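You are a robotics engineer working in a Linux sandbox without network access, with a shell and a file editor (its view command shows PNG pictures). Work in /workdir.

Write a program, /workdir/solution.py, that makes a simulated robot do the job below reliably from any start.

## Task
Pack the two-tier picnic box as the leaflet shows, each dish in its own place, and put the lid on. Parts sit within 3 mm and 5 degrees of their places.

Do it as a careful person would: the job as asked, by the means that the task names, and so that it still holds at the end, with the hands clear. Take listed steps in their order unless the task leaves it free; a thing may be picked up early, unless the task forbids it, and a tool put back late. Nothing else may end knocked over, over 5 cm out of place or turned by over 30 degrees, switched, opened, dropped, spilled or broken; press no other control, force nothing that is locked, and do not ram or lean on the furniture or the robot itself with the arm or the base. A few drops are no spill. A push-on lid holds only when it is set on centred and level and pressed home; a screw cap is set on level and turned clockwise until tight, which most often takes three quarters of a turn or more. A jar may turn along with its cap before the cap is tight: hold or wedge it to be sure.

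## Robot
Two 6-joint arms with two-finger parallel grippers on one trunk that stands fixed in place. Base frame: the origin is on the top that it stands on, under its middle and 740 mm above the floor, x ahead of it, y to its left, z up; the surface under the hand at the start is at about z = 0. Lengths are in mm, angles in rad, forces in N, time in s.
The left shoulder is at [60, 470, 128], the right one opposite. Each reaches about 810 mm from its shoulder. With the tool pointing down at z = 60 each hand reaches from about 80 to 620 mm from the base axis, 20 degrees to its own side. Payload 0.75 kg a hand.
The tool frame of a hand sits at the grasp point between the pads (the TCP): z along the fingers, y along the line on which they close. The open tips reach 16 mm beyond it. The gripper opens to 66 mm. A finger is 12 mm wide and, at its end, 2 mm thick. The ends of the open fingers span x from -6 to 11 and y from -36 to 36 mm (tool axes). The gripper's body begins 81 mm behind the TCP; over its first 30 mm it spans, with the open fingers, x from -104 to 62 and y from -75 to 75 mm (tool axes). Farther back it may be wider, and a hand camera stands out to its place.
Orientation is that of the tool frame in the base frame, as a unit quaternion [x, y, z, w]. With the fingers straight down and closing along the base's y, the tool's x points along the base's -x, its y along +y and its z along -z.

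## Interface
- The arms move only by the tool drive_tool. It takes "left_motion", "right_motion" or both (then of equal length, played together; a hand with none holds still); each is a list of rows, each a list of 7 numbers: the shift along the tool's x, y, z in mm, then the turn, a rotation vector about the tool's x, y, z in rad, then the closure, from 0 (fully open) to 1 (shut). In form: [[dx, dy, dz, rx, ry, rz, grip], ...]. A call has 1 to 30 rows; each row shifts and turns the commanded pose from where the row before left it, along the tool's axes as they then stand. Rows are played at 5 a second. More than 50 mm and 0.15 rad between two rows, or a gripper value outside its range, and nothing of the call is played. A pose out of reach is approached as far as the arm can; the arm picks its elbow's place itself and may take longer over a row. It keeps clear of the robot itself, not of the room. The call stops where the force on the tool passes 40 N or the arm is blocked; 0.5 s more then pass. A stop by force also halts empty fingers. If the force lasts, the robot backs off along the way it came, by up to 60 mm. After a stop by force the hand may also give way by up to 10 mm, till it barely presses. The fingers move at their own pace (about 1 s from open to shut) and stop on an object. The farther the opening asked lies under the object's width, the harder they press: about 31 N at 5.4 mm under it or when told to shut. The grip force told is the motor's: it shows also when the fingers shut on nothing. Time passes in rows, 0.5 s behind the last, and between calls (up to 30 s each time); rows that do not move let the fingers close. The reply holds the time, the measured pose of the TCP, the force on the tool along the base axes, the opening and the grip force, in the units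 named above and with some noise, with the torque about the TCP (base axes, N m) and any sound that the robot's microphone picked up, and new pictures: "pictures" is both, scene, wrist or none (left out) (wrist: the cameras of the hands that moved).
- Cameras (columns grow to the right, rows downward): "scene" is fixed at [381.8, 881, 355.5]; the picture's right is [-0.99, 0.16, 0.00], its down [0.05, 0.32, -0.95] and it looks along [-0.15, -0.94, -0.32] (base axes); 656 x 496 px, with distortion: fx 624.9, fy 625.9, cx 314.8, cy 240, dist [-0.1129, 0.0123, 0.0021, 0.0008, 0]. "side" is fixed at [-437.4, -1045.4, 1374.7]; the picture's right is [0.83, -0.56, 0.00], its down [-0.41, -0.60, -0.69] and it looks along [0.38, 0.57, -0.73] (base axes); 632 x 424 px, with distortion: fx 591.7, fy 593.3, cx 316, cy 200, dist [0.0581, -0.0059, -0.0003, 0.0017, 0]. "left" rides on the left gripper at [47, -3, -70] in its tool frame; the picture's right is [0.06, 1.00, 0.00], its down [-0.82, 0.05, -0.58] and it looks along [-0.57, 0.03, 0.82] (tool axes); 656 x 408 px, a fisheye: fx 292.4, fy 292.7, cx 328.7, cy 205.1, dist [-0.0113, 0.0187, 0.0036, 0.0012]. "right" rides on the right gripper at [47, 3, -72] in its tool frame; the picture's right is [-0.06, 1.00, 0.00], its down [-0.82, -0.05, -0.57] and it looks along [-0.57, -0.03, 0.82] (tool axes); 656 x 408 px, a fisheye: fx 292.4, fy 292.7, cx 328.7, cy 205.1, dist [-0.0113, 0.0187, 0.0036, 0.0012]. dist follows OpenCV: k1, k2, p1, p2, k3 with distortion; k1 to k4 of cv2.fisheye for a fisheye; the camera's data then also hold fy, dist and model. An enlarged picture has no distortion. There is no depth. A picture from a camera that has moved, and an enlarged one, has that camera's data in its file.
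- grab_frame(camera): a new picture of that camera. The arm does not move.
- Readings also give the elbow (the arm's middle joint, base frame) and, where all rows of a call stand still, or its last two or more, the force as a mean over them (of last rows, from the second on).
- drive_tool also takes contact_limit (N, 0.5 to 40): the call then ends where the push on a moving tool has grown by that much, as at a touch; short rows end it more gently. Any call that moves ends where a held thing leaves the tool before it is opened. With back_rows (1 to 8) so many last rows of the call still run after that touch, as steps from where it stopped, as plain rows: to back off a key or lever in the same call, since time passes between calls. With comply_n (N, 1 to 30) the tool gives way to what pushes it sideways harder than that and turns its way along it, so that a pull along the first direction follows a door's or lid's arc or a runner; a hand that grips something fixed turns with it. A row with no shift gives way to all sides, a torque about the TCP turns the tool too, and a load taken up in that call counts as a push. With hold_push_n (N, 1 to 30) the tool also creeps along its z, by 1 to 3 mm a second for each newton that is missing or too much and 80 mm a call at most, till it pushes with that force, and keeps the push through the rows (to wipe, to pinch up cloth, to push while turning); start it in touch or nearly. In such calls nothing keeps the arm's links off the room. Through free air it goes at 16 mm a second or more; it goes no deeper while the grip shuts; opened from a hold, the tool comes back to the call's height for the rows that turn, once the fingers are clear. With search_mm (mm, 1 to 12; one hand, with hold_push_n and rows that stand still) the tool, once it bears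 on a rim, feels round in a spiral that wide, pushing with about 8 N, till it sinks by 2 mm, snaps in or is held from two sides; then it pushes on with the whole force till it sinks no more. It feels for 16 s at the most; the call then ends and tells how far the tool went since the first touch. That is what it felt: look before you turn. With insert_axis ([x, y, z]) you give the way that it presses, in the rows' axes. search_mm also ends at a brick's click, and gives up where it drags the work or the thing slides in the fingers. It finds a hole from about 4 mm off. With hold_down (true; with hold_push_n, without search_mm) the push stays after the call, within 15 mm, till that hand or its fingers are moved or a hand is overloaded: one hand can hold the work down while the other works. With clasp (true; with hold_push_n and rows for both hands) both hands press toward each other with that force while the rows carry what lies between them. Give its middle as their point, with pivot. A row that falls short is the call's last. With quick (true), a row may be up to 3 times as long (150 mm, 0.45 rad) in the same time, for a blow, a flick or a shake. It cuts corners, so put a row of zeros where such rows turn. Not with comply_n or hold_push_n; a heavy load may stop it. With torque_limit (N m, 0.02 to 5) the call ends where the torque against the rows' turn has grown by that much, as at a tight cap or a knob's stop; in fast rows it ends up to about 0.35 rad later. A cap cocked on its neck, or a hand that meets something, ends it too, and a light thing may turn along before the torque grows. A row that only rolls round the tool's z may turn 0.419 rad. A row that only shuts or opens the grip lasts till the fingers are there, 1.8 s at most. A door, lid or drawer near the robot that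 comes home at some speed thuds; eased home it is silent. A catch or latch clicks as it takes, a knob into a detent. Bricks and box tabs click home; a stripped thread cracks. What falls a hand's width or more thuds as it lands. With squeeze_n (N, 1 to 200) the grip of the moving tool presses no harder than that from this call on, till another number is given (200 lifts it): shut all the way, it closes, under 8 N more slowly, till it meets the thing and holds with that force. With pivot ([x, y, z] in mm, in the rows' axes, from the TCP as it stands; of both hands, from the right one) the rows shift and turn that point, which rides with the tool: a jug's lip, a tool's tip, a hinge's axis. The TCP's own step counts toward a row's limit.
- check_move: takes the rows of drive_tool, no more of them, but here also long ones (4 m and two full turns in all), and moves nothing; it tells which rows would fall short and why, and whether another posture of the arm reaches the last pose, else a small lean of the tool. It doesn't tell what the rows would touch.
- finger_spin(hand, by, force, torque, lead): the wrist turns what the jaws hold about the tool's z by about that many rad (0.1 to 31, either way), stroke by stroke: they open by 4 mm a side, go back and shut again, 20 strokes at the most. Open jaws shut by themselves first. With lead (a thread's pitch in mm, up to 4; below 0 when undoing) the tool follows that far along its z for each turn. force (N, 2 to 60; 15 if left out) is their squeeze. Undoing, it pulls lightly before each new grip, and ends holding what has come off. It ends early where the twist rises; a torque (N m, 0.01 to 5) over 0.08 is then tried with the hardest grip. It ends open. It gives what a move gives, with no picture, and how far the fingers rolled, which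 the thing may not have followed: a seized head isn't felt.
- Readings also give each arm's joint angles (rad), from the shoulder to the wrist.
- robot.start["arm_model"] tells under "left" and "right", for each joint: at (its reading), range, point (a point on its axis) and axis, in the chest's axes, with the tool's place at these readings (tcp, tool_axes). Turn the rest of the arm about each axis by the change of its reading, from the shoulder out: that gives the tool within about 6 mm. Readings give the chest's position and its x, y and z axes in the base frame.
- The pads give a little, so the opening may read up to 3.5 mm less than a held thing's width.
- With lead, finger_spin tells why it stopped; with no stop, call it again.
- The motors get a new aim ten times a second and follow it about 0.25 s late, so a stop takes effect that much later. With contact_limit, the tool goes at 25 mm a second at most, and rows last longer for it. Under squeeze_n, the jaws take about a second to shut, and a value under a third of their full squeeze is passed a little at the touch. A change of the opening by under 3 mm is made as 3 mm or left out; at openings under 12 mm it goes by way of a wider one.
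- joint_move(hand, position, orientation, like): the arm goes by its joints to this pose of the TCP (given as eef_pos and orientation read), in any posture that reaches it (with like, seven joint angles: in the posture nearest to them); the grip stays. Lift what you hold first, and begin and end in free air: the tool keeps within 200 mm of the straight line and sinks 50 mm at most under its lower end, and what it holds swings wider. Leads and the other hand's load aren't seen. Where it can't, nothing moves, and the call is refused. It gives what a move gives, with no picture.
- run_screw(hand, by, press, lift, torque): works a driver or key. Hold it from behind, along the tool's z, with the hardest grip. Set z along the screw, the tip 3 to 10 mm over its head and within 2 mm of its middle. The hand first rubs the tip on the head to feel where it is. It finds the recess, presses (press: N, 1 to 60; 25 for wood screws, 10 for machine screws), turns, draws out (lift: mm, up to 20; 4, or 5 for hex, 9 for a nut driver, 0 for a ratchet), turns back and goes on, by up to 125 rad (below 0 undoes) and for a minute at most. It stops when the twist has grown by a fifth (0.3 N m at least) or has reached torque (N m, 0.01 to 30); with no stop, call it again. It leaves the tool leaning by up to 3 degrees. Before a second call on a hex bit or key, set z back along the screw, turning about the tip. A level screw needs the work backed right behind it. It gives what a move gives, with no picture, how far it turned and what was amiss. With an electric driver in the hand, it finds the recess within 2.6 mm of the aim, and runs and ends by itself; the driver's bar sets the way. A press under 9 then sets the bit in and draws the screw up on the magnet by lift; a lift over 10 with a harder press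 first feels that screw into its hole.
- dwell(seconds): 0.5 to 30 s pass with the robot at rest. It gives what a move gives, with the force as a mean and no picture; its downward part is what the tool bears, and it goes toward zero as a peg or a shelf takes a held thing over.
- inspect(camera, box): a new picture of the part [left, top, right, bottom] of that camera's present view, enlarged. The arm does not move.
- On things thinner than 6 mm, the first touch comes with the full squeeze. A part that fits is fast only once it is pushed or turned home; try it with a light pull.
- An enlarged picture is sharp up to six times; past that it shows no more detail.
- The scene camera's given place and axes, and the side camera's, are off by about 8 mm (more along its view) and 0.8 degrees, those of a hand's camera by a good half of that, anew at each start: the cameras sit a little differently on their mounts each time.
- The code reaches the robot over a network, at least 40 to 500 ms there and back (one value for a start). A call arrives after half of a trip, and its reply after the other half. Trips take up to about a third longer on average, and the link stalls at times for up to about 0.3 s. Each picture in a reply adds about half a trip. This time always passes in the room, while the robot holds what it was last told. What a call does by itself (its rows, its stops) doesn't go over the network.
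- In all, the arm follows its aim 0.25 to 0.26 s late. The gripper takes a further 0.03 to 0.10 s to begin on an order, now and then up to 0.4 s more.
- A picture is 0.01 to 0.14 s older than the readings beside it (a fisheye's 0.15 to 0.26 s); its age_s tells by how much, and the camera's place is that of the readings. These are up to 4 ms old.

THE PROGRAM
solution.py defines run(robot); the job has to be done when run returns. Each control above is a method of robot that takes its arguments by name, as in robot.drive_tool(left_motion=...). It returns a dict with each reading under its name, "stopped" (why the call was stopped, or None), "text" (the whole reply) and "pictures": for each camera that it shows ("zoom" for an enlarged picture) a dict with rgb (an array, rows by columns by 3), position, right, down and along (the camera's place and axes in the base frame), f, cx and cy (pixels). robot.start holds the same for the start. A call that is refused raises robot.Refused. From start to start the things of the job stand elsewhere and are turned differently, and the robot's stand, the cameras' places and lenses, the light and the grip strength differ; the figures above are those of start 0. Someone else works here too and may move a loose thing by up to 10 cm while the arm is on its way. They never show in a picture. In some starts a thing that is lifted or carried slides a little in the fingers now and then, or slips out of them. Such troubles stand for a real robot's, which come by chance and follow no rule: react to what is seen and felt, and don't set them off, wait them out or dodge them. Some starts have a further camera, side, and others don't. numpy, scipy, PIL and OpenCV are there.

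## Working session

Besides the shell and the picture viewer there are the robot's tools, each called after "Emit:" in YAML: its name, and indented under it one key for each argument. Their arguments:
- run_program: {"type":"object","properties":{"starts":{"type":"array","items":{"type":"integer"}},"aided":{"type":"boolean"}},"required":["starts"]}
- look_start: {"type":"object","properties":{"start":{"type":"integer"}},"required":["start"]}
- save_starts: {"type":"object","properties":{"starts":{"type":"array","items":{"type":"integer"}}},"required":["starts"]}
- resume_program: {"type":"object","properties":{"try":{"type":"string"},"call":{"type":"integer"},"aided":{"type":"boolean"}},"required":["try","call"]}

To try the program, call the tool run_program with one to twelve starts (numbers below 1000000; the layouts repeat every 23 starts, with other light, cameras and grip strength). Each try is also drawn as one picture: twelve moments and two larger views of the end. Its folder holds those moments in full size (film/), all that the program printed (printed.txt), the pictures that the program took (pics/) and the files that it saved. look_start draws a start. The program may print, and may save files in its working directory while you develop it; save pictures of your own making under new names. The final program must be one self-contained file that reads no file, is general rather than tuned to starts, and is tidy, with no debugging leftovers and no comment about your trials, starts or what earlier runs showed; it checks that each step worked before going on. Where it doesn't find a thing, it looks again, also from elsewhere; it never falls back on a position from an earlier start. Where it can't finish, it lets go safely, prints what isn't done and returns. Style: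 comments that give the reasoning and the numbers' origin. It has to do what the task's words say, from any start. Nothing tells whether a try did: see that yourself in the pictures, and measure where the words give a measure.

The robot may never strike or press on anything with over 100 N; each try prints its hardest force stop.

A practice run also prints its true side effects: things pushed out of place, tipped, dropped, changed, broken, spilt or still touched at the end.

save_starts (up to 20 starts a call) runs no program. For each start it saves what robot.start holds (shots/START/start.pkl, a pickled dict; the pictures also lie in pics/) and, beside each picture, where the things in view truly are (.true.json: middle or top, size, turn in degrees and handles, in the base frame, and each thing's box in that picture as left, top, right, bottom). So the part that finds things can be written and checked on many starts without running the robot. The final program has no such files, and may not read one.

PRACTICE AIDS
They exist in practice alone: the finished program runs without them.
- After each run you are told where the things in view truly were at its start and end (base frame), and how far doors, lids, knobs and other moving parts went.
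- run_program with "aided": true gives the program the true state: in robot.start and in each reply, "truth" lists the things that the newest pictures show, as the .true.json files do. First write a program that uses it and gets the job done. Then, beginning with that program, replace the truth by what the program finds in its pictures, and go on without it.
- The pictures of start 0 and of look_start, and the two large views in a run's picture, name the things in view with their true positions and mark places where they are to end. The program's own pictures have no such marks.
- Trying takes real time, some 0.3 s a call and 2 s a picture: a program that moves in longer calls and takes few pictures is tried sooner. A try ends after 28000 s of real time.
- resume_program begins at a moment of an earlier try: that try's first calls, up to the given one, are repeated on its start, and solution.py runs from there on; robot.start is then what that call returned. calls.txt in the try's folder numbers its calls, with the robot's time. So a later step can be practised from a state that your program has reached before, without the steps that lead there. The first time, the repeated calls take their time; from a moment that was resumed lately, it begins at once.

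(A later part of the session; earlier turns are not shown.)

```bash
cd /workdir && cat src/40_fit.py src/50_things.py
```

```text
# ---------------------------------------------------------------------------
# Fitting a thing's edges to pictures
# ---------------------------------------------------------------------------

class Edges:
    """Points on a thing's edges, in its own frame.

    along is each edge's direction, and upward points across it to the side on
    which the cue (a function of the colours) is the higher, by at least step.
    """

    def __init__(self, points, along, upward, cue, step):
        self.points = np.array(points, float).reshape(-1, 3)
        self.along = np.broadcast_to(along, self.points.shape)
        self.upward = np.broadcast_to(upward, self.points.shape)
        self.cue, self.step = cue, step

    def find(self, view, T, reach):
        """Seek the edges within reach pixels of where they would show with the thing at T.

        Returns the pixels found, the edges' normals in the picture, and for each
        point whether it is in view and whether an edge was found for it.
        """
        expected = view.pixels(apply(T, self.points))
        tangent = unit(view.pixels(apply(T, self.points + 0.1 * self.along)) - expected)
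        normal = tangent[:, ::-1] * (1, -1)
        uphill = view.pixels(apply(T, self.points + 0.1 * self.upward)) - expected
        normal *= np.sign(np.sum(uphill * normal, 1))[:, None]
        offsets = np.arange(-reach - 1.5, reach + 1.51, 0.5)
        across = expected[:, None] + offsets[None, :, None] * normal[:, None]
        profile = view.sample(view.cue(self.cue), across)
        rise = profile[:, 4:] - profile[:, :-4]
        offsets = offsets[2:-2]
        # Of two edges that are alike, the nearer is the likelier.
        best = np.argmax((rise * (1 - 0.4 * (offsets / reach) ** 2))[:, 1:-1], 1) + 1
        each = np.arange(len(best))
        for _ in range(2):
            best = np.clip(best + np.argmax(rise[each[:, None], best[:, None] + (-1, 0, 1)], 1) - 1,
                           1, len(offsets) - 2)
        before, peak, after = (rise[each, best + k] for k in (-1, 0, 1))
        vertex = 0.5 * (before - after) / np.minimum(before - 2 * peak + after, -1e-6)
        found = expected + (offsets[best] + 0.5 * np.clip(vertex, -1, 1))[:, None] * normal
        in_view = view.sees(expected)
        return found, normal, in_view, in_view & view.sees(found) & (peak > self.step)


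def rectangle(length, width, z, cue, step, inward=1):
    """A level rectangle with points 4 mm apart, which leave out its corners."""
    points, along, upward = [], [], []
    for axis, size, other in ((0, length, width), (1, width, length)):
        for side in (-1, 1):
            for place in np.arange(-size / 2 + 3, size / 2 - 2.9, 4):
                points.append(np.eye(3)[axis] * place + np.eye(3)[1 - axis] * side * other / 2 + (0, 0, z))
                along.append(np.eye(3)[axis])
                upward.append(-np.eye(3)[1 - axis] * side * inward)
    return Edges(points, along, upward, cue, step)


def circle(radius, z, cue, step, inward=1, centre=(0, 0), count=48):
    angle = np.linspace(0, 2 * np.pi, count, endpoint=False)
    out = np.stack([np.cos(angle), np.sin(angle), 0 * angle], 1)
    return Edges(out * radius + (*centre, z), np.cross((0, 0, 1), out), -out * inward, cue, step)


@dataclass
class Fit:
    pose: np.ndarray
    count: int          # edge points that agree with the pose
    share: float        # of those in view
    covariance: np.ndarray  # of the pose, along and about the thing's axes


BLOOM = 0.3     # pixels by which blur makes bright parts look larger
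# How far a guess may be off, along and about a thing's own axes.
ON_A_LEVEL = (20, 20, 1.5, 1e-3, 1e-3, 0.3)
ANYHOW = (20, 20, 20, 0.3, 0.3, 0.3)


def fit(views, model, guess, doubt, slack=5.0):
    """Refine a thing's pose until its edges lie on those in the pictures.

    model(eye) lists the edges as seen from a point of the thing's frame. They
    are sought within slack mm at first, and then ever more narrowly.
    """
    T, doubt = guess, np.r_[doubt, BLOOM]     # how much bloom there truly is, is a seventh unknown
    sizes = [0.01] * 3 + [1e-4] * 3
    nudges = [pose(d[:3], d[3:]) for d in np.diag(sizes)]
    for narrowing in (1, 0.65, 0.4, 0.25, 0.15, 0.1):
        sets = []
        for view in views:
            eye = apply(inv(T), view.pose[:3, 3])
            for edges in model(eye):
                pixels_per_mm = view.focal[0] / np.linalg.norm(edges.points - eye, axis=1).mean()
                reach = max(slack * narrowing * pixels_per_mm, 2.5 * view.grain)
                each = np.ones(len(edges.points))
                sets.append((view, edges.points, *edges.find(view, T, reach), each * reach, each * view.grain))
        in_view, usable, reach, grain = (np.concatenate([s[k] for s in sets]) for k in (4, 5, 6, 7))

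        def misses(T):
            return np.concatenate([np.sum((found - view.pixels(apply(T, points))) * normal, 1)
                                   for view, points, found, normal, *_ in sets]) + BLOOM

        miss = misses(T)
        slopes = np.stack([(miss - misses(T @ nudge)) / size for nudge, size in zip(nudges, sizes)]
                          + [np.ones(len(miss))], 1)
        so_far, step = np.r_[twist(inv(guess) @ T), 0], np.zeros(7)
        for divisor in (1, 2, 3, 3):
            scale = np.maximum(reach / divisor, 1.5 * grain)
            weight = usable / (1 + ((miss - slopes @ step) / scale) ** 2) ** 2 / grain ** 2
            normal_matrix = slopes.T @ (slopes * weight[:, None]) + np.diag(doubt ** -2)
            step = np.linalg.solve(normal_matrix, slopes.T @ (weight * miss) - so_far / doubt ** 2)
        T = T @ pose(step[:3], step[3:6])
    count = int(np.sum(usable & (np.abs(miss - slopes @ step) < 0.52 * reach)))
    return Fit(T, count, count / max(in_view.sum(), 1), inv(normal_matrix)[:6, :6])


def search(view, kind, z, centre, half, yaws=None, count=1, step=2.0):
    """The likeliest poses of a thing that stands on the level z, best first.

    kind.pattern(mean) scores all places at once, from 0 to 1. mean(cue, points)
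    gives it the cue's mean over these points of the thing's top.
    """
    border, size = int(kind.radius / step) + 9, 2 * int(half / step) + 1
    ticks = step * (np.arange(size + 2 * border) - border - size // 2)
    x, y = np.meshgrid(centre[0] + ticks, centre[1] + ticks, indexing="ij")
    pixels = view.pixels(np.stack([x, y, np.full_like(x, z + kind.top)], -1))
    seen = view.sees(pixels)
    plans = {}

    def mean(cue, points, yaw):
        if cue not in plans:
            plans[cue] = np.float32([view.sample(view.cue(cue), pixels) * seen, seen])
        total = np.zeros((2, size, size), np.float32)
        for i, j in np.rint(points @ spin(yaw)[:2, :2].T / step).astype(int) + border:
            total += plans[cue][:, i:i + size, j:j + size]
        return np.where(total[1] > len(points) / 2, total[0] / np.maximum(total[1], 1), np.nan)

    yaws = kind.yaws if yaws is None else yaws
    scores = np.nan_to_num([kind.pattern(lambda cue, points: mean(cue, points, yaw)) for yaw in yaws])
    score, turn = np.max(scores, 0), np.argmax(scores, 0)
    x, y = x[border:-border, border:-border], y[border:-border, border:-border]
    places = []
    while len(places) < count and score.max() > kind.least_score:
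        i = np.unravel_index(score.argmax(), score.shape)
        places.append(flat(x[i], y[i], z, yaws[turn[i]]))
        score[np.hypot(x - x[i], y - y[i]) < 24] = 0
    return places


def find(view, kind, z, centre, half, count=2):
    """The fits of all such things that show near a place on the level z."""
    fits = [fit([view], kind.edges, guess, ON_A_LEVEL) for guess in search(view, kind, z, centre, half, count=count)]
    return [found for found in fits if kind.accepts(found)]


def ring(inner, outer, centre=(0, 0), count=40):
    """Points spread evenly over a ring, each a golden angle on from the last."""
    radius, angle = np.sqrt(np.linspace(inner ** 2, outer ** 2, count)), 2.39996 * np.arange(count)
    return np.stack([radius * np.cos(angle), radius * np.sin(angle)], 1) + centre


def patch(u, v, half_u, half_v, counts=(3, 3)):
    return np.array([(u + a, v + b) for a in np.linspace(-half_u, half_u, counts[0])
                     for b in np.linspace(-half_v, half_v, counts[1])])


def frame(size, outside):
    """Points round a rectangle, this far outside it."""
    return rectangle(size[0] + 2 * outside, size[1] + 2 * outside, 0, None, None).points[::4, :2]

# ---------------------------------------------------------------------------
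# Colour cues
# ---------------------------------------------------------------------------

def ramp(value, low, high):
    return np.clip((value - low) / (high - low), 0, 1)


def hue(r, g, b):
    """In degrees: red is 0, yellow 60 and green 120."""
    return np.degrees(np.arctan2(np.sqrt(3) * (g - b), 2 * r - g - b))


def saturation(r, g, b):
    high = np.maximum(np.maximum(r, g), b)
    return (high - np.minimum(np.minimum(r, g), b)) / (high + 8)


def shade(least_hue, most_hue, least_saturation):
    """A cue that is 1 on these hues and falls to 0 within 8 degrees, or as the colour pales."""
    def cue(r, g, b):
        h = hue(r, g, b)
        return (ramp(h, least_hue - 8, least_hue) * ramp(h, most_hue + 8, most_hue)
                * ramp(saturation(r, g, b), least_saturation / 2, least_saturation))
    return cue


def redness(r, g, b):
    return r - (g + b) / 2


def greenness(r, g, b):
    return g - (r + b) / 2


def goldness(r, g, b):
    return g - b


def yellowness(r, g, b):
    return (r + g) / 2 - b


def brightness(r, g, b):
    return (r + g) / 2


def darkness(r, g, b):
    return -g


is_orange, is_gold = shade(19, 34, 0.35), shade(40, 62, 0.12)
is_bean_green, is_green = shade(85, 105, 0.45), shade(85, 135, 0.18)


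def is_red(r, g, b):
    return shade(-8, 8, 0.2)(r, g, b) * ramp(r - g, 12, 30)


def is_maroon(r, g, b):
    return shade(-15, 5, 0.28)(r, g, b) * ramp(saturation(r, g, b), 0.72, 0.6) * ramp(r, 200, 165)


def is_pale(r, g, b):
    return ramp(r, 140, 180) * ramp(np.abs(r - g), 35, 20)


# ---------------------------------------------------------------------------
# The things. Each has its origin in the middle of its underside and its length
# along x. Sizes were measured in enlarged pictures.
# ---------------------------------------------------------------------------

INNER = (186.0, 146.0)
OUTER = (196.0, 156.0)


class Kind:
    """What the program knows of a kind of thing.

    body lists upright columns that enclose it: x, y, half length, half width,
    a radius by which that rectangle is grown, and the height.
    """
    yaws = [0.0]        # turns under which it is sought
    least_score = 0.3   # of its pattern
    least_share = 0.7   # of its edges that have to be found
    # How it is held: the turns that leave it the same, the width between the
    # pads, the squeeze, the tips' depths under its top, and the tool's leans.
    turns = np.array([0, 180]) * DEG
    spots = [(0, 0)]
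    squeeze = 200       # no limit
    level = 0           # the height at which it waits
    number = 1
    doubt = ON_A_LEVEL  # of its place, when the hand comes to take it
    is_round = False

    def accepts(self, found):
        return found.share >= self.least_share and found.count >= 15

    def corners(self, margin=0.0):
        """The corners of a block that encloses it."""
        body = np.array(self.body, float)
        half = np.max(np.abs(body[:, :2]) + body[:, 2:4] + body[:, 4:5], 0) + margin
        return np.array([(x, y, z) for x in (-half[0], half[0]) for y in (-half[1], half[1])
                         for z in (0, body[:, 5].max())])


class Dish(Kind):
    turns = np.arange(-180, 180, 7.5) * DEG
    is_round = True
    leans = np.arange(-10, 31, 5) * DEG
    squeeze = 4         # well under the 7 N that dent soft food


class Tier(Kind):
    radius = 126
    yaws = np.arange(-180, 0, 4) * DEG
    least_share = 0.8
    width, depths, leans = 5, [34], [0]
    spots = [(0, -75.5), (0, 75.5)]     # the middles of the long walls

    def __init__(self, name, floor, top, red_inside):
        self.name, self.floor, self.top, self.red_inside = name, floor, top, red_inside
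        self.body = [wall for side in (-1, 1)
                     for wall in ((side * 95.5, 0, 2.5, 78, 0, top), (0, side * 75.5, 98, 2.5, 0, top))]

    def pattern(self, mean):
        if self.red_inside:
            return mean(is_red, frame(INNER, -4)) - mean(is_red, frame(INNER, 3))
        return mean(is_red, frame(INNER, 2.5)) - mean(is_red, frame(INNER, -5))

    def edges(self, eye):
        # The rim's outer edge is lost in reflections; the inner one always parts red from black.
        return [rectangle(*INNER, self.top, redness, 12, 1 if self.red_inside else -1)]


class Cup(Dish):
    top, radius = 34, 26
    body = [(0, 0, 0, 0, radius, top)]
    width, depths = 52, [10, 13, 16]

    def __init__(self, name, filling, cue, edge_radius, edge_height):
        self.name, self.filling, self.cue = name, filling, cue
        self.least_score = 0.3 if filling is is_pale else 0.55
        self.edge_radius, self.edge_height = edge_radius, edge_height

    def pattern(self, mean):
        if self.filling is is_pale:     # as pale as the table may be, so the green cup has to tell
            return mean(is_pale, ring(0, 20)) * np.sqrt(mean(is_green, ring(23, 27)))
        return mean(self.filling, ring(0, 22)) * (1 - mean(self.filling, ring(27, 34))) ** 2

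    def edges(self, eye):
        return [circle(self.edge_radius, self.edge_height, self.cue, 10)]


class Roll(Dish):
    name, top, radius = "sushi roll", 28, 18
    least_score, least_share = 0.1, 0.4
    body = [(0, 0, 0, 0, radius, top)]
    width, depths = 36, [8, 11, 14]
    level, number = 4, 4    # they wait on the tray

    def pattern(self, mean):
        rice = mean(brightness, ring(11, 15))
        filling = mean(yellowness, ring(0, 8)) - np.abs(mean(yellowness, ring(11, 15)))
        return (ramp(filling, 0, 50) * ramp(rice, 110, 160) * ramp(mean(is_green, ring(0, 9)), 0, 0.08)
                * ramp(1 - mean(brightness, ring(16.5, 19)) / rice, 0, 0.3))

    def edges(self, eye):
        return [circle(16.7, self.top, brightness, 10)]


def outline_of(profile, eye):
    """The two corners of a convex profile at which it turns away from the eye, in the profile's plane."""
    sight, to_middle = profile - eye, profile.mean(0) - eye
    angle = np.arctan2(to_middle[0] * sight[:, 1] - to_middle[1] * sight[:, 0], sight @ to_middle)
    return profile[[angle.argmin(), angle.argmax()]]


def line(start, end, upward, cue, step, spacing=3):
    count = int(np.linalg.norm(np.subtract(end, start)) / spacing) + 1
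    return Edges(np.linspace(start, end, count), unit(np.subtract(end, start)), upward, cue, step)


class Barrel(Dish):
    name, top, radius = "rice barrel", 31, 26
    yaws = np.arange(-90, 90, 7.5) * DEG
    least_score, least_share = 0.15, 0.5
    body = [(0, 0, 18, 8, 8, top)]
    width, depths, turns = 32, [14, 17], Kind.turns
    level, number, is_round = 4, 3, False
    band = 9.0     # half the width of the strip of nori

    def __init__(self):
        # The cross-section is a square with well-rounded corners.
        angle = np.linspace(0, 2 * np.pi, 240, endpoint=False)
        out = np.stack([np.cos(angle), np.sin(angle)], 1)
        self.profile = (out / np.sum(np.abs(out) ** 3, 1, keepdims=True) ** (1 / 3)) * (16, 15.5) + (0, 15.5)

    def pattern(self, mean):
        nori = np.max([mean(brightness, patch(0, v, 7, 4)) for v in (-9, 0, 9)], 0)
        rice = np.min([mean(brightness, patch(u, v, 3.5, 4)) for u in (-17, 17) for v in (-6, 6)], 0)
        coloured = mean(saturation, patch(0, 0, 20, 9, (5, 3)))
        return ramp(1 - nori / rice, 0, 0.8) * ramp(coloured, 0.3, 0.2) * ramp(rice, 110, 160)

    def edges(self, eye):
        profile = self.profile[::6]
        tangent = unit(np.roll(profile, -1, 0) - np.roll(profile, 1, 0))
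        facing = np.sum(unit(eye[1:] - profile) * tangent[:, ::-1] * (1, -1), 1) > 0.35
        edges = [Edges(np.insert(profile[facing], 0, side * self.band, 1), np.insert(tangent[facing], 0, 0, 1),
                       (side, 0, 0), brightness, 12) for side in (-1, 1)]
        # The nori's outline shows on the white tray, that of the rice on the black floor.
        for y, z in outline_of(self.profile, eye[1:]):
            out = np.array([0, y, z - 15.5])
            edges.append(line((-8, y, z), (8, y, z), out, brightness, 12, 2))
            edges += [line((side * 11.5, y, z), (side * 15.5, y, z), -out, brightness, 25, 2) for side in (-1, 1)]
        return edges


class Divider(Kind):
    top, thickness = 38, 4
    yaws = np.arange(-180, 0, 2) * DEG
    least_score, least_share = 0.4, 0.5
    width, depths, leans = thickness, [15], [0]
    level = 6               # in the rack
    doubt = (0.7, *ON_A_LEVEL[1:])      # seen end-on, its place along its length is hard to tell
    spots = [(-20, 0)]      # beside the notch, and clear of the divider that crosses there

    def __init__(self, name, length, colour, cue):
        self.name, self.length, self.colour, self.cue = name, length, colour, cue
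        self.radius = length / 2
        self.body = [(0, 0, length / 2, self.thickness / 2, 0, self.top)]

    def pattern(self, mean):
        end = self.length / 2
        along = [mean(self.colour, patch(u, 0, half, 0, (8, 1))) for u, half in ((9 - end, 7), (0, end - 20), (end - 9, 7))]
        past = [mean(self.colour, patch(u, 0, 4, 0, (4, 1))) for u in (-end - 7, end + 7)]
        beside = [mean(self.colour, patch(0, v, end, 0, (16, 1))) for v in (-5, 5)]
        return np.prod(along, 0) * (1 - np.min(past, 0)) * (1 - 0.5 * np.max(past, 0)) * (1 - 0.8 * np.min(beside, 0))

    def edges(self, eye):
        """The outline of the slab: the edges between a face that shows and one that does not."""
        half, middle = np.array([self.length, self.thickness, self.top]) / 2, np.array([0, 0, self.top / 2])
        edges = []
        for axis, a, b in ((0, 1, 2), (1, 2, 0), (2, 0, 1)):
            for side_a in (-1, 1):
                for side_b in (-1, 1):
                    if (side_a * (eye - middle)[a] > half[a]) != (side_b * (eye - middle)[b] > half[b]):
                        out = side_a * np.eye(3)[a] + side_b * np.eye(3)[b]
                        run = np.eye(3)[axis] * (half[axis] - 1)
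                        edges.append(line(middle + out * half - run, middle + out * half + run, -out,
                                          self.cue, 8, (4, 1, 2)[axis]))
        return edges


class Lid(Kind):
    name, top, radius = "lid", 14, 126
    yaws = np.arange(-180, 0, 3) * DEG
    least_score, least_share = 0.13, 0.75
    body = [(0, 0, 98, 78, 0, top), (0, 0, 23, 4, 0, 42)]
    width, depths, leans = 8, [-5], np.arange(0, 21, 5) * DEG     # held by its handle, down to 5 mm over the plate
    flowers = [(-52, 32), (52, -32)]

    def pattern(self, mean):
        score = 1
        for centre in self.flowers:
            petals = mean(brightness, ring(8, 17, centre))
            score = (score * np.sqrt(ramp(1 - mean(brightness, ring(24, 30, centre)) / petals, 0, 0.6))
                     * np.sqrt(ramp(mean(redness, ring(0, 5, centre)) - mean(redness, ring(8, 17, centre)), 0, 60)))
        return score * ramp(mean(saturation, frame(OUTER, -10)), 0.3, 0.2)

    def edges(self, eye):
        return [circle(5, self.top, darkness, 10, centre=centre, count=24) for centre in self.flowers]


BLACK, RED = Tier("black tier", 5, 52, True), Tier("red tier", 12, 58, False)
LONG_GOLD = Divider("long gold divider", 185, is_gold, goldness)
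SHORT_GOLD = Divider("short gold divider", 145, is_gold, goldness)
GREEN = Divider("green divider", 185, is_green, greenness)
POTATO = Cup("potato salad cup", is_pale, lambda r, g, b: r, 23.9, 29)
CARROT = Cup("carrot salad cup", is_orange, lambda r, g, b: r - b, 23.9, 33)
BLACK_BEAN = Cup("black bean cup", is_maroon, darkness, 24.7, 33)
GREEN_BEAN = Cup("green bean cup", is_bean_green, lambda r, g, b: g - r, 23.9, 29)
ROLL, BARREL, LID = Roll(), Barrel(), Lid()
```

```bash
cd /workdir && cat src/60_calibrate.py src/70_plan.py
```

```text
# ---------------------------------------------------------------------------
# Calibration
# ---------------------------------------------------------------------------

CAMERA_IN_TOOL = (47, 0, -72)


def aim_camera(target, heading, distance, dip, lean=0.0, cant=0.0):
    """The tool's pose that has the camera this far from the target, looking down by dip."""
    T = hand(heading, lean, cant)
    sight = np.array([np.cos(heading) * np.cos(dip), np.sin(heading) * np.cos(dip), -np.sin(dip)])
    return shift(*(np.array(target) - distance * sight - apply(T, CAMERA_IN_TOOL))) @ T


# Heading (toward the other arm), distance, dip, lean and cant of the views. The
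# turns and leans are what tells the joints' errors apart.
CALIBRATION_VIEWS = [(0, 210, 62, 0, 0), (-25, 190, 58, 5, 15), (45, 170, 60, 0, -10),
                     (90, 200, 58, 15, 0), (130, 210, 58, 0, -15), (90, 170, 70, -8, 12),
                     (60, 250, 48, 25, 0), (30, 190, 72, -10, 10)]
# How far off the joints' zeros (rad) and the camera's mount (mm, rad) tend to be:
# the 2 to 6 degrees by which the tool is misread come from the wrist.
CALIBRATION_DOUBT = np.array([0.02, 0.01, 0.01, 0.05, 0.05, 0.05, 4, 4, 7, 0.008, 0.008, 0.008])


def solve_calibration(arms, sightings):
    """Fit the arms' errors so that all sightings (arm, view, fit) show the tier in one place.

    Returns that place and how badly the sightings disagree, in standard deviations.
    """
    # Edges are found to about 0.3 pixels; 0.2 mm and 0.5 mrad stay unexplained in any case.
    floor = np.diag([0.2] * 3 + [5e-4] * 3) ** 2
    weights = [np.linalg.cholesky(inv(0.3 ** 2 * f.covariance + floor)).T for _, _, f in sightings]
    in_camera = [inv(view.pose) @ f.pose for _, view, f in sightings]

    def unpack(x):
        errors = x[3:].reshape(len(arms), -1) * CALIBRATION_DOUBT
        return flat(x[0], x[1], 0, x[2]), {arm: (e[:6], pose(e[6:9], e[9:])) for arm, e in zip(arms, errors)}

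    def misses(x):
        tier, errors = unpack(x)
        return np.concatenate([x[3:]] + [
            weight @ twist(inv(arm.true_camera(view.q, view.stated, *errors[arm]) @ seen) @ tier)
            for (arm, view, _), weight, seen in zip(sightings, weights, in_camera)])

    first = sightings[0][2].pose
    solution = least_squares(misses, np.r_[first[:2, 3], yaw_of(first), np.zeros(12 * len(arms))],
                             x_scale="jac")
    tier, errors = unpack(solution.x)
    for arm in arms:
        arm.offsets, arm.mount = errors[arm]
    return tier, solution.fun[12 * len(arms):].std()


def sight_tier(arm, centre):
    """Picture the empty black tier from several sides; returns the sightings."""
    sightings = []
    for heading, distance, dip, lean, cant in CALIBRATION_VIEWS:
        T = aim_camera((*centre, BLACK.top), -arm.sign * heading * DEG, distance, dip * DEG,
                       lean * DEG, -arm.sign * cant * DEG)
        if arm.joints_for(T) is None:
            continue
        arm.move(T, rest=2)
        view = arm.look()
        for guess in search(view, BLACK, 0, centre, 60, np.arange(-120, -59, 4) * DEG):
            found = fit([view], BLACK.edges, guess, ANYHOW, slack=15)
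            if found.count > 70 and found.share > 0.85:
                sightings.append((arm, view, found))
    return sightings

# ---------------------------------------------------------------------------
# Choosing a grasp
# ---------------------------------------------------------------------------

# The robot's mast and the arms' feet, as columns in the base frame.
ROBOT_BODY = [(0, 0, 0, 0, 58, 45)] + [
    (60, side * 470, 0, 0, radius, top) for side in (-1, 1) for radius, top in ((115, 25), (75, 190))]
# The leaflet stands this far behind the box's middle and leans back by this much.
LEAFLET_BEHIND, LEAFLET_LEAN, LEAFLET_HALF_WIDTH = 150, 25 * DEG, 260


def hand_points(opening):
    """Points that outline the fingers and the gripper's body, in the tool's frame."""
    heights = np.r_[np.arange(16, -30, -2.5), np.arange(-30, -61, -6)]
    low, high, thick = (np.interp(-heights, -FINGER_SECTIONS[:, 0], FINGER_SECTIONS[:, k]) for k in (1, 2, 3))
    finger = [np.stack([x, side * (opening / 2 + y), heights], 1)
              for side in (-1, 1) for x in (low, (low + high) / 2, high) for y in (0 * thick, thick)]
    rail = [(x, y, -70) for x in (-25, 25) for y in np.linspace(-80, 80, 9)]
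    cameras = [(x, y, z) for x, z in ((62, -70), (-104, -81), (-125, -105), (-125, -155)) for y in (-25, 0, 25)]
    return np.vstack([*finger, rail, cameras])


def gaps_to(points, T, body):
    """How far these points are from the columns of a body that stands at T."""
    x, y, z = np.moveaxis(apply(inv(T), points), -1, 0)
    gaps = []
    for cx, cy, half_x, half_y, radius, top in body:
        dx, dy, dz = np.abs(x - cx) - half_x, np.abs(y - cy) - half_y, z - top
        beside = np.hypot(np.maximum(dx, 0), np.maximum(dy, 0)) + np.minimum(np.maximum(dx, dy), 0) - radius
        gaps.append(np.hypot(np.maximum(beside, 0), np.maximum(dz, 0)) + np.minimum(np.maximum(beside, dz), 0))
    return np.min(gaps, 0)


@dataclass
class Site:
    """Where a thing is taken from or put, and what stands round it as (kind, pose)."""
    pose: np.ndarray
    around: list
    lift: float         # how far the thing has to rise there to be clear of all that
    leaflet_x: float

    def clearances(self, tools, opening):
        """For each pose of the tool, the least gap to anything but the thing itself.

        All obstacles are upright, so the way straight down to there is no tighter.
        """
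        points = np.array([apply(T, hand_points(opening)) for T in tools])
        leaflet = ((self.leaflet_x - points[..., 0]) * np.cos(LEAFLET_LEAN) + points[..., 2] * np.sin(LEAFLET_LEAN)
                   - 10)    # its place is known no better than this
        gaps = [np.maximum(leaflet, np.abs(points[..., 1]) - LEAFLET_HALF_WIDTH),
                gaps_to(points, np.eye(4), ROBOT_BODY)]
        gaps += [gaps_to(points, T, kind.body) for kind, T in self.around if apart(T, self.pose) < kind.radius + 200]
        return np.min(gaps, (0, 2))

    def best_turn(self, arm, kind, grasp, wanted):
        """The cost, the thing's pose and the gap for the best way round to hold it here.

        wanted is the gap that counts as comfortable.
        """
        poses = [self.pose @ spin(turn) for turn in kind.turns]
        poses = [T for T in poses if abs(arm.roll(T @ grasp)) < 2.6
                 and arm.stretch(shift(z=self.lift) @ T @ grasp) < REACH - 4]
        if not poses:
            return np.inf, None, None
        tools = [T @ grasp for T in poses]
        gaps = self.clearances(tools, kind.width)
        # A tight gap costs most; then a wrist rolled far, and an arm folded tight or stretched.
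        costs = [12 * np.exp(-3 * gap / wanted) + (arm.roll(T) / 1.5) ** 2
                 + (max(260 - arm.stretch(T), 0) / 70) ** 2 + (max(arm.stretch(T) - 560, 0) / 30) ** 2
                 for T, gap in zip(tools, gaps)]
        for i in np.argsort(costs):
            if gaps[i] > -1 and arm.joints_for(tools[i]) is not None:
                return costs[i], poses[i], gaps[i]
        return np.inf, None, None


@dataclass
class Plan:
    cost: float
    grasp: np.ndarray       # the tool's pose in the thing's frame
    start: np.ndarray       # the thing's poses, turned so that the grasp suits them
    goal: np.ndarray
    openings: list          # of the fingers there


def plan_carry(arm, kind, start, goal):
    """The grasp that leaves the fingers most room at both sites."""
    plans = []
    for spot in kind.spots:
        for lean in kind.leans:
            for depth in kind.depths:
                # The pads' middle line meets the spot halfway down the part that they hold.
                tips = shift(spot[0] + np.tan(lean) * abs(depth) / 2, spot[1], kind.top - depth)
                grasp = tips @ hand(0, lean) @ shift(-PAD_X, 0, -FINGER_SECTIONS[0, 0])
                costs, poses, gaps = zip(goal.best_turn(arm, kind, grasp, 6), start.best_turn(arm, kind, grasp, 12))
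                if np.isfinite(sum(costs)):
                    # The fingers open by half of the room that they have.
                    plans.append(Plan(sum(costs) + (lean / 0.35) ** 2 + 0.2 * (max(kind.depths) - depth), grasp,
                                      *poses[::-1], [kind.width + np.clip(gap, 4, 18) for gap in gaps[::-1]]))
                    plans[-1].dbg = (round(lean / DEG), depth, np.round(gaps, 1))
    if not plans:
        raise Trouble(f"the {arm.side} arm has no grasp that takes the {kind.name} to its place")
    return min(plans, key=lambda plan: plan.cost)
```

```bash
cd /workdir && cat src/80_pack.py
```

```text
# ---------------------------------------------------------------------------
# Packing
# ---------------------------------------------------------------------------

BOX_AHEAD = (340, 0)    # about where the bottom tier stands, in front of the robot
FOOT = 6                # how deep a tier or the lid sinks into the tier below
# Where the hand cameras hover to survey the table, for each arm. The first
# ones cover where the things usually wait; the others are for looking again.
SURVEY = {"right": [(185, 0), (135, -280), (290, -340), (370, -260), (300, -470), (240, -140), (90, -110), (420, -380)],
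          "left": [(360, 290), (150, 260), (240, 140), (410, 190), (350, 450), (70, 200)]}


def like(kind, T, other):
    """The pose T of a thing, turned by one of its symmetries to be most like the other pose."""
    return min((T @ spin(turn) for turn in kind.turns), key=lambda S: abs(wrap(yaw_of(S) - yaw_of(other))))


def turned_from(kind, T, other):
    """The angle between two poses of a thing, apart from what its symmetry allows."""
    error = twist(inv(other) @ like(kind, T, other))[3:]
    return np.linalg.norm(error[:2] if kind.is_round else error)


class Packer:
    """What is known of the table, and the steps of the job."""

    def __init__(self, robot):
        self.left, self.right = Arm(robot, "left"), Arm(robot, "right")
        self.kinds = {self.left: [BARREL, ROLL, LID],
                      self.right: [LONG_GOLD, SHORT_GOLD, GREEN, POTATO, CARROT, BLACK_BEAN, GREEN_BEAN, RED]}
        self.tier, self.box = BLACK, flat(*BOX_AHEAD, 0, -np.pi / 2)     # the top tier and its pose
        self.first_box = self.box
        self.packed = []    # (kind, pose in the top tier's frame)
        self.loose = []     # (kind, pose), as last seen
        self.top = BLACK.top
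        self.to_pack = [kind for kinds in self.kinds.values() for kind in kinds for _ in range(kind.number)]

    def other(self, arm):
        return self.left if arm is self.right else self.right

    @property
    def rim(self):
        return self.box[2, 3] + self.tier.top

    @property
    def safe_height(self):
        """Where an empty hand clears everything, by 25 mm."""
        return max(self.top, RED.top) + 16 + 25

    def in_box(self, T):
        return np.all(np.abs(apply(inv(self.box), T[:3, 3])[:2]) < np.array(INNER) / 2)

    def park_pose(self, arm):
        return shift(230, arm.sign * 400, 280) @ hand(0)

    def park(self, arm):
        arm.travel(self.park_pose(arm), self.safe_height)

    # -- looking --------------------------------------------------------------

    def get_ready(self):
        arms = [self.left, self.right]
        for arm in arms:
            arm.synchronise(self.park_pose(arm))
        sightings = []
        for arm in arms:
            sightings += sight_tier(arm, BOX_AHEAD)
            self.park(arm)
        self.box, disagreement = solve_calibration(arms, sightings)
        self.first_box = self.box
        note("calibrated", twist(self.box)[[0, 1, 5]], round(disagreement, 2), len(sightings))  #D
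        for arm in arms:
            for spot in SURVEY[arm.side]:
                if any(self.missing(kind) for kind in self.kinds[arm]):
                    self.survey(arm, spot, self.kinds[arm])
            self.park(arm)
        for kind, T in self.loose: note("  seen", kind.name, against_truth(self, kind, T))  #D

    def look_down(self, arm, spot, height, heading=0.0):
        """A view straight down on a spot; the lean keeps the fingers out of the picture's middle."""
        T = aim_camera((*spot, 0), heading, height, 90 * DEG, -15 * DEG)
        arm.travel(arm.within_reach(T), self.safe_height)
        return arm.look()

    def survey(self, arm, spot, kinds, height=340):
        """Note the things of these kinds that show on the table round a spot."""
        view = self.look_down(arm, spot, height)
        if np.all(arm.gains == 1):
            arm.gains = view.grey_gains()
            view = arm.look()
        view.cover(apply(self.box, self.tier.corners()))
        for kind in filter(self.missing, kinds):
            fits = find(view, kind, kind.level, np.add(spot, (30, 0)), 200, count=kind.number + 2)
            for found in sorted(fits, key=lambda found: -found.share):
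                if self.missing(kind) and all(apart(found.pose, T) > 25 for _, T in self.loose):
                    self.loose.append((kind, found.pose))

    def missing(self, kind):
        return self.to_pack.count(kind) > sum(k is kind for k, _ in self.loose)

    def forget(self, kind, T):
        self.loose = [(k, S) for k, S in self.loose if k is not kind or (kind.number > 1 and apart(S, T) > 25)]

    def remember(self, kind, T):
        self.forget(kind, T)
        self.loose.append((kind, T))

    def refit_box(self, view):
        """The top tier's pose as this view has it."""
        found = fit([view], self.tier.edges, self.box, (3, 3, 1, 0.004, 0.004, 0.02))
        note("    box", found.count, round(found.share, 2), off(self.box, found.pose))  #D
        if found.count < 20:
            raise Trouble(f"the {self.tier.name} is not where it was")
        return found.pose

    def sight(self, arm, kind, guess):
        """The pose of a thing that should be below the open hand, at about the guess."""
        view = arm.look()
        if self.in_box(guess):
            self.box = self.refit_box(view)
        guesses = [guess] + [like(kind, T, guess) for T in search(view, kind, guess[2, 3], guess[:2, 3], 20)]
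        fits = [fit([view], kind.edges, T, kind.doubt) for T in guesses[isinstance(kind, Dish):]]
        note("    sight", [(f.count, round(f.share, 2), against_truth(self, kind, f.pose)) for f in fits])  #D
        fits = [found for found in fits if kind.accepts(found)]
        if not fits:
            raise Trouble(f"the {kind.name} is not where it was")
        return max(fits, key=lambda found: found.count).pose

    def seek(self, arm, kind, last=None):
        """The pose of an unpacked thing of this kind; last is where one was lost from sight."""
        if last is not None:
            self.forget(kind, last)
            view = self.look_down(arm, self.box[:2, 3] - (10, arm.sign * -20), self.rim + 200, -arm.sign * 50 * DEG)
            self.box = self.refit_box(view)
            for found in find(view, kind, self.box[2, 3] + self.tier.floor, self.box[:2, 3], 90, kind.number + 2):
                if self.in_box(found.pose) and all(apart(self.box @ T, found.pose) > 15
                                                   for k, T in self.packed if k is kind):
                    return found.pose
            self.survey(arm, last[:2, 3] - (30, 0), self.kinds[arm], 300)
        for spot in SURVEY[arm.side] + [None]:
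            known = [T for k, T in self.loose if k is kind]
            if known:
                return min(known, key=lambda T: apart(T, self.box))
            if spot:
                self.survey(arm, spot, [kind])
        raise Trouble(f"no {kind.name} is to be seen")

    # -- taking and leaving -----------------------------------------------------

    def site(self, kind, T):
        around = [(self.tier, self.box)] + [(k, self.box @ S) for k, S in self.packed]
        around += [(k, S) for k, S in self.loose if k is not kind or apart(S, T) > 25]
        lift = self.rim + 10 - T[2, 3] if self.in_box(T) else 40
        return Site(T, around, lift, self.first_box[0, 3] + LEAFLET_BEHIND)

    def approach(self, arm, kind, where, goal):
        """Bring the open hand over a thing, looking again until it is where the hand expects it."""
        arm.grip(66)
        for _ in range(3):
            start = self.site(kind, where)
            plan = plan_carry(arm, kind, start, self.site(kind, goal))
            note("  plan", kind.name, round(plan.cost, 1), plan.dbg, round(yaw_of(plan.start) / DEG), round(yaw_of(plan.goal) / DEG))  #D
            arm.travel(shift(z=start.lift) @ plan.start @ plan.grasp, self.safe_height)
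            where = self.sight(arm, kind, plan.start)
            if not self.in_box(where):
                self.forget(kind, plan.start)
                self.remember(kind, where)
            if apart(where, plan.start) < 6 and turned_from(kind, where, plan.start) < 6 * DEG:
                plan.start, plan.lift = where, start.lift
                return plan
        raise Trouble(f"the {kind.name} does not stay put")

    def take(self, arm, kind, plan):
        """Grasp the thing below the hand and lift it clear."""
        grasp = plan.start @ plan.grasp
        above = shift(z=plan.lift) @ grasp
        arm.grip(plan.openings[0])
        arm.settle(above, side=1.5, height=6, angle=1 * DEG)
        arm.move(grasp, pace=8)
        arm.settle(grasp, side=1.2, height=1.5, angle=1 * DEG)
        note("    at grasp", np.round(arm.miss(grasp), 2))  #D
        if max(arm.miss(grasp)[:2]) > 4:
            raise Trouble(f"the fingers met something on their way round the {kind.name}")
        arm.grip(0, kind.squeeze)
        note("    width", arm.width, arm.reply[arm.side + "_gripper_force"])  #D
        if not kind.width - 6 < arm.width < kind.width + 3 or arm.width < 0.5:
            raise Trouble(f"the fingers did not close on the {kind.name}")
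        # The fingers centre the thing between them, but leave it as it stood otherwise.
        held = inv(arm.tool) @ plan.start
        held[1, 3] = inv(plan.grasp)[1, 3]
        arm.held = held
        arm.move(shift(z=plan.lift) @ arm.tool, pace=8)
        self.forget(kind, plan.start)

    def bring(self, arm, kind, T):
        """Carry the held thing to the pose T, over everything in between."""
        below = arm.tool[2, 3] - (arm.tool @ arm.held)[2, 3]
        arm.travel(T @ inv(arm.held), max(self.top, RED.top) + 12 + below, pace=25)

    def let_go(self, arm, opening, lift):
        """Open the fingers and draw them straight up."""
        arm.grip(opening)
        arm.held = None
        arm.move(arm.within_reach(shift(z=lift) @ arm.tool), pace=8)

    # -- dishes -----------------------------------------------------------------

    def lower_dish(self, arm, kind, plan):
        """Set the held dish down in its place; returns how far the hand has to rise after."""
        place, lift = inv(self.box) @ plan.goal, self.rim + 10 - plan.goal[2, 3]
        self.bring(arm, kind, shift(z=lift) @ plan.goal)
        view = arm.look()
        # Between flat pads a thing can slide along them and swing, but hardly move otherwise.
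        found = fit([view], kind.edges, arm.tool @ arm.held, (4, 1, 3, 0.01, 0.03, 0.05))
        note("    in hand", found.count, round(found.share, 2), off(arm.tool @ arm.held, found.pose), against_truth(self, kind, found.pose))  #D
        arm.held = inv(arm.tool) @ found.pose
        view.cover(apply(found.pose, kind.corners()))
        self.box = self.refit_box(view)
        goal = self.box @ place @ inv(arm.held)
        arm.settle(shift(z=lift) @ goal, side=1.5, height=5, angle=1 * DEG)
        arm.move(shift(z=3) @ goal, pace=6)
        arm.settle(shift(z=3) @ goal, side=0.9, height=2, angle=1 * DEG)
        arm.move(shift(z=-1.5) @ goal, pace=2, free=False)
        note("    down", off(self.box @ place, arm.tool @ arm.held))  #D
        return lift

    def move_dish(self, arm, kind, where, place):
        """Take a dish to its place in the top tier; returns where it is seen to stand."""
        plan = self.approach(arm, kind, where, self.box @ place)
        self.take(arm, kind, plan)
        lift = self.lower_dish(arm, kind, plan)
        self.let_go(arm, plan.openings[1], lift)
        arm.grip(66)
        return self.sight(arm, kind, like(kind, self.box @ place, plan.goal))

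    def pack_dish(self, arm, kind, place, where=None, tolerance=1.8):
        where = self.seek(arm, kind) if where is None else where
        for _ in range(5):
            try:
                where = self.move_dish(arm, kind, where, place)
                note("  result", off(self.box @ place, like(kind, where, self.box @ place)))  #D
                if apart(where, self.box @ place) < tolerance and turned_from(kind, where, self.box @ place) < 3 * DEG:
                    return where
            except Trouble as trouble:
                print(f"{kind.name}: {trouble}")
                self.let_go(arm, arm.width + 6, 45)
                arm.grip(66)
                where = self.seek(arm, kind, where)
        raise Trouble(f"the {kind.name} is not in its place")

    # -- parts that fit closely ---------------------------------------------------

    def watch_from(self, eye, heading):
        """Set the idle arm's camera where it sees the whole box, out of the other hand's way."""
        eye.travel(aim_camera((*self.box[:2, 3], self.rim), heading, 330, 42 * DEG, 20 * DEG), self.safe_height)

    def watch(self, eye, kind, guess, doubt):
        """The pose of a part at the box, measured against the box's rim in the same picture."""
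        view = eye.look_closely(np.vstack([apply(self.box, self.tier.corners()), apply(guess, kind.corners())]))
        box = self.refit_box(view)
        found = fit([view], kind.edges, box @ inv(self.box) @ guess, doubt)
        T = self.box @ inv(box) @ found.pose
        note("    watch", found.count, round(found.share, 2), "vs guess", off(guess, T), "in box", off(self.box, T), against_truth(self, kind, T))  #D
        if found.count < 30:
            raise Trouble(f"the {kind.name} is not where the hand should have it")
        return T

    def put(self, arm, *poses, **options):
        arm.move(*(T @ inv(arm.held) for T in poses), **options)

    def lower_divider(self, arm, kind, plan):
        eye, goal = self.other(arm), plan.goal
        at_rim = shift(z=self.rim - goal[2, 3]) @ goal
        self.bring(arm, kind, shift(z=14) @ at_rim)
        self.watch_from(eye, -45 * DEG)
        between_pads = (4, 1, 3, 0.01, 0.05, 0.01)
        arm.held = inv(arm.tool) @ self.watch(eye, kind, arm.tool @ arm.held, between_pads)
        # It is only 1 mm shorter than the room for it. So its far end dips in
        # first, 4 mm short of the wall, and slides up to that; then the near end fits.
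        slope = pose(turn=(0, 12 / kind.length, 0))
        entry = at_rim @ shift(x=-4, z=1) @ slope
        self.put(arm, shift(z=9) @ entry)
        arm.settle(shift(z=9) @ entry @ inv(arm.held))
        self.put(arm, entry, pace=4)
        arm.settle(entry @ inv(arm.held), side=1.5, height=1.5)
        self.put(arm, at_rim @ shift(x=1.5, z=1) @ slope, at_rim @ shift(x=1.5, z=-5), pace=1.5, free=False)
        self.watch(eye, kind, arm.tool @ arm.held, between_pads)
        self.put(arm, shift(z=-3) @ goal, pace=3, free=False)
        note("    down", off(goal, arm.tool @ arm.held), arm.reply[arm.side + "_wrist_force"])  #D

    def pack_divider(self, arm, kind, place):
        plan = self.approach(arm, kind, self.seek(arm, kind), self.box @ place)
        self.take(arm, kind, plan)
        self.lower_divider(arm, kind, plan)
        self.let_go(arm, 14, 50)
        self.watch(self.other(arm), kind, plan.goal, (1, 1, 5, 0.01, 0.05, 0.01))
        self.park(self.other(arm))
```

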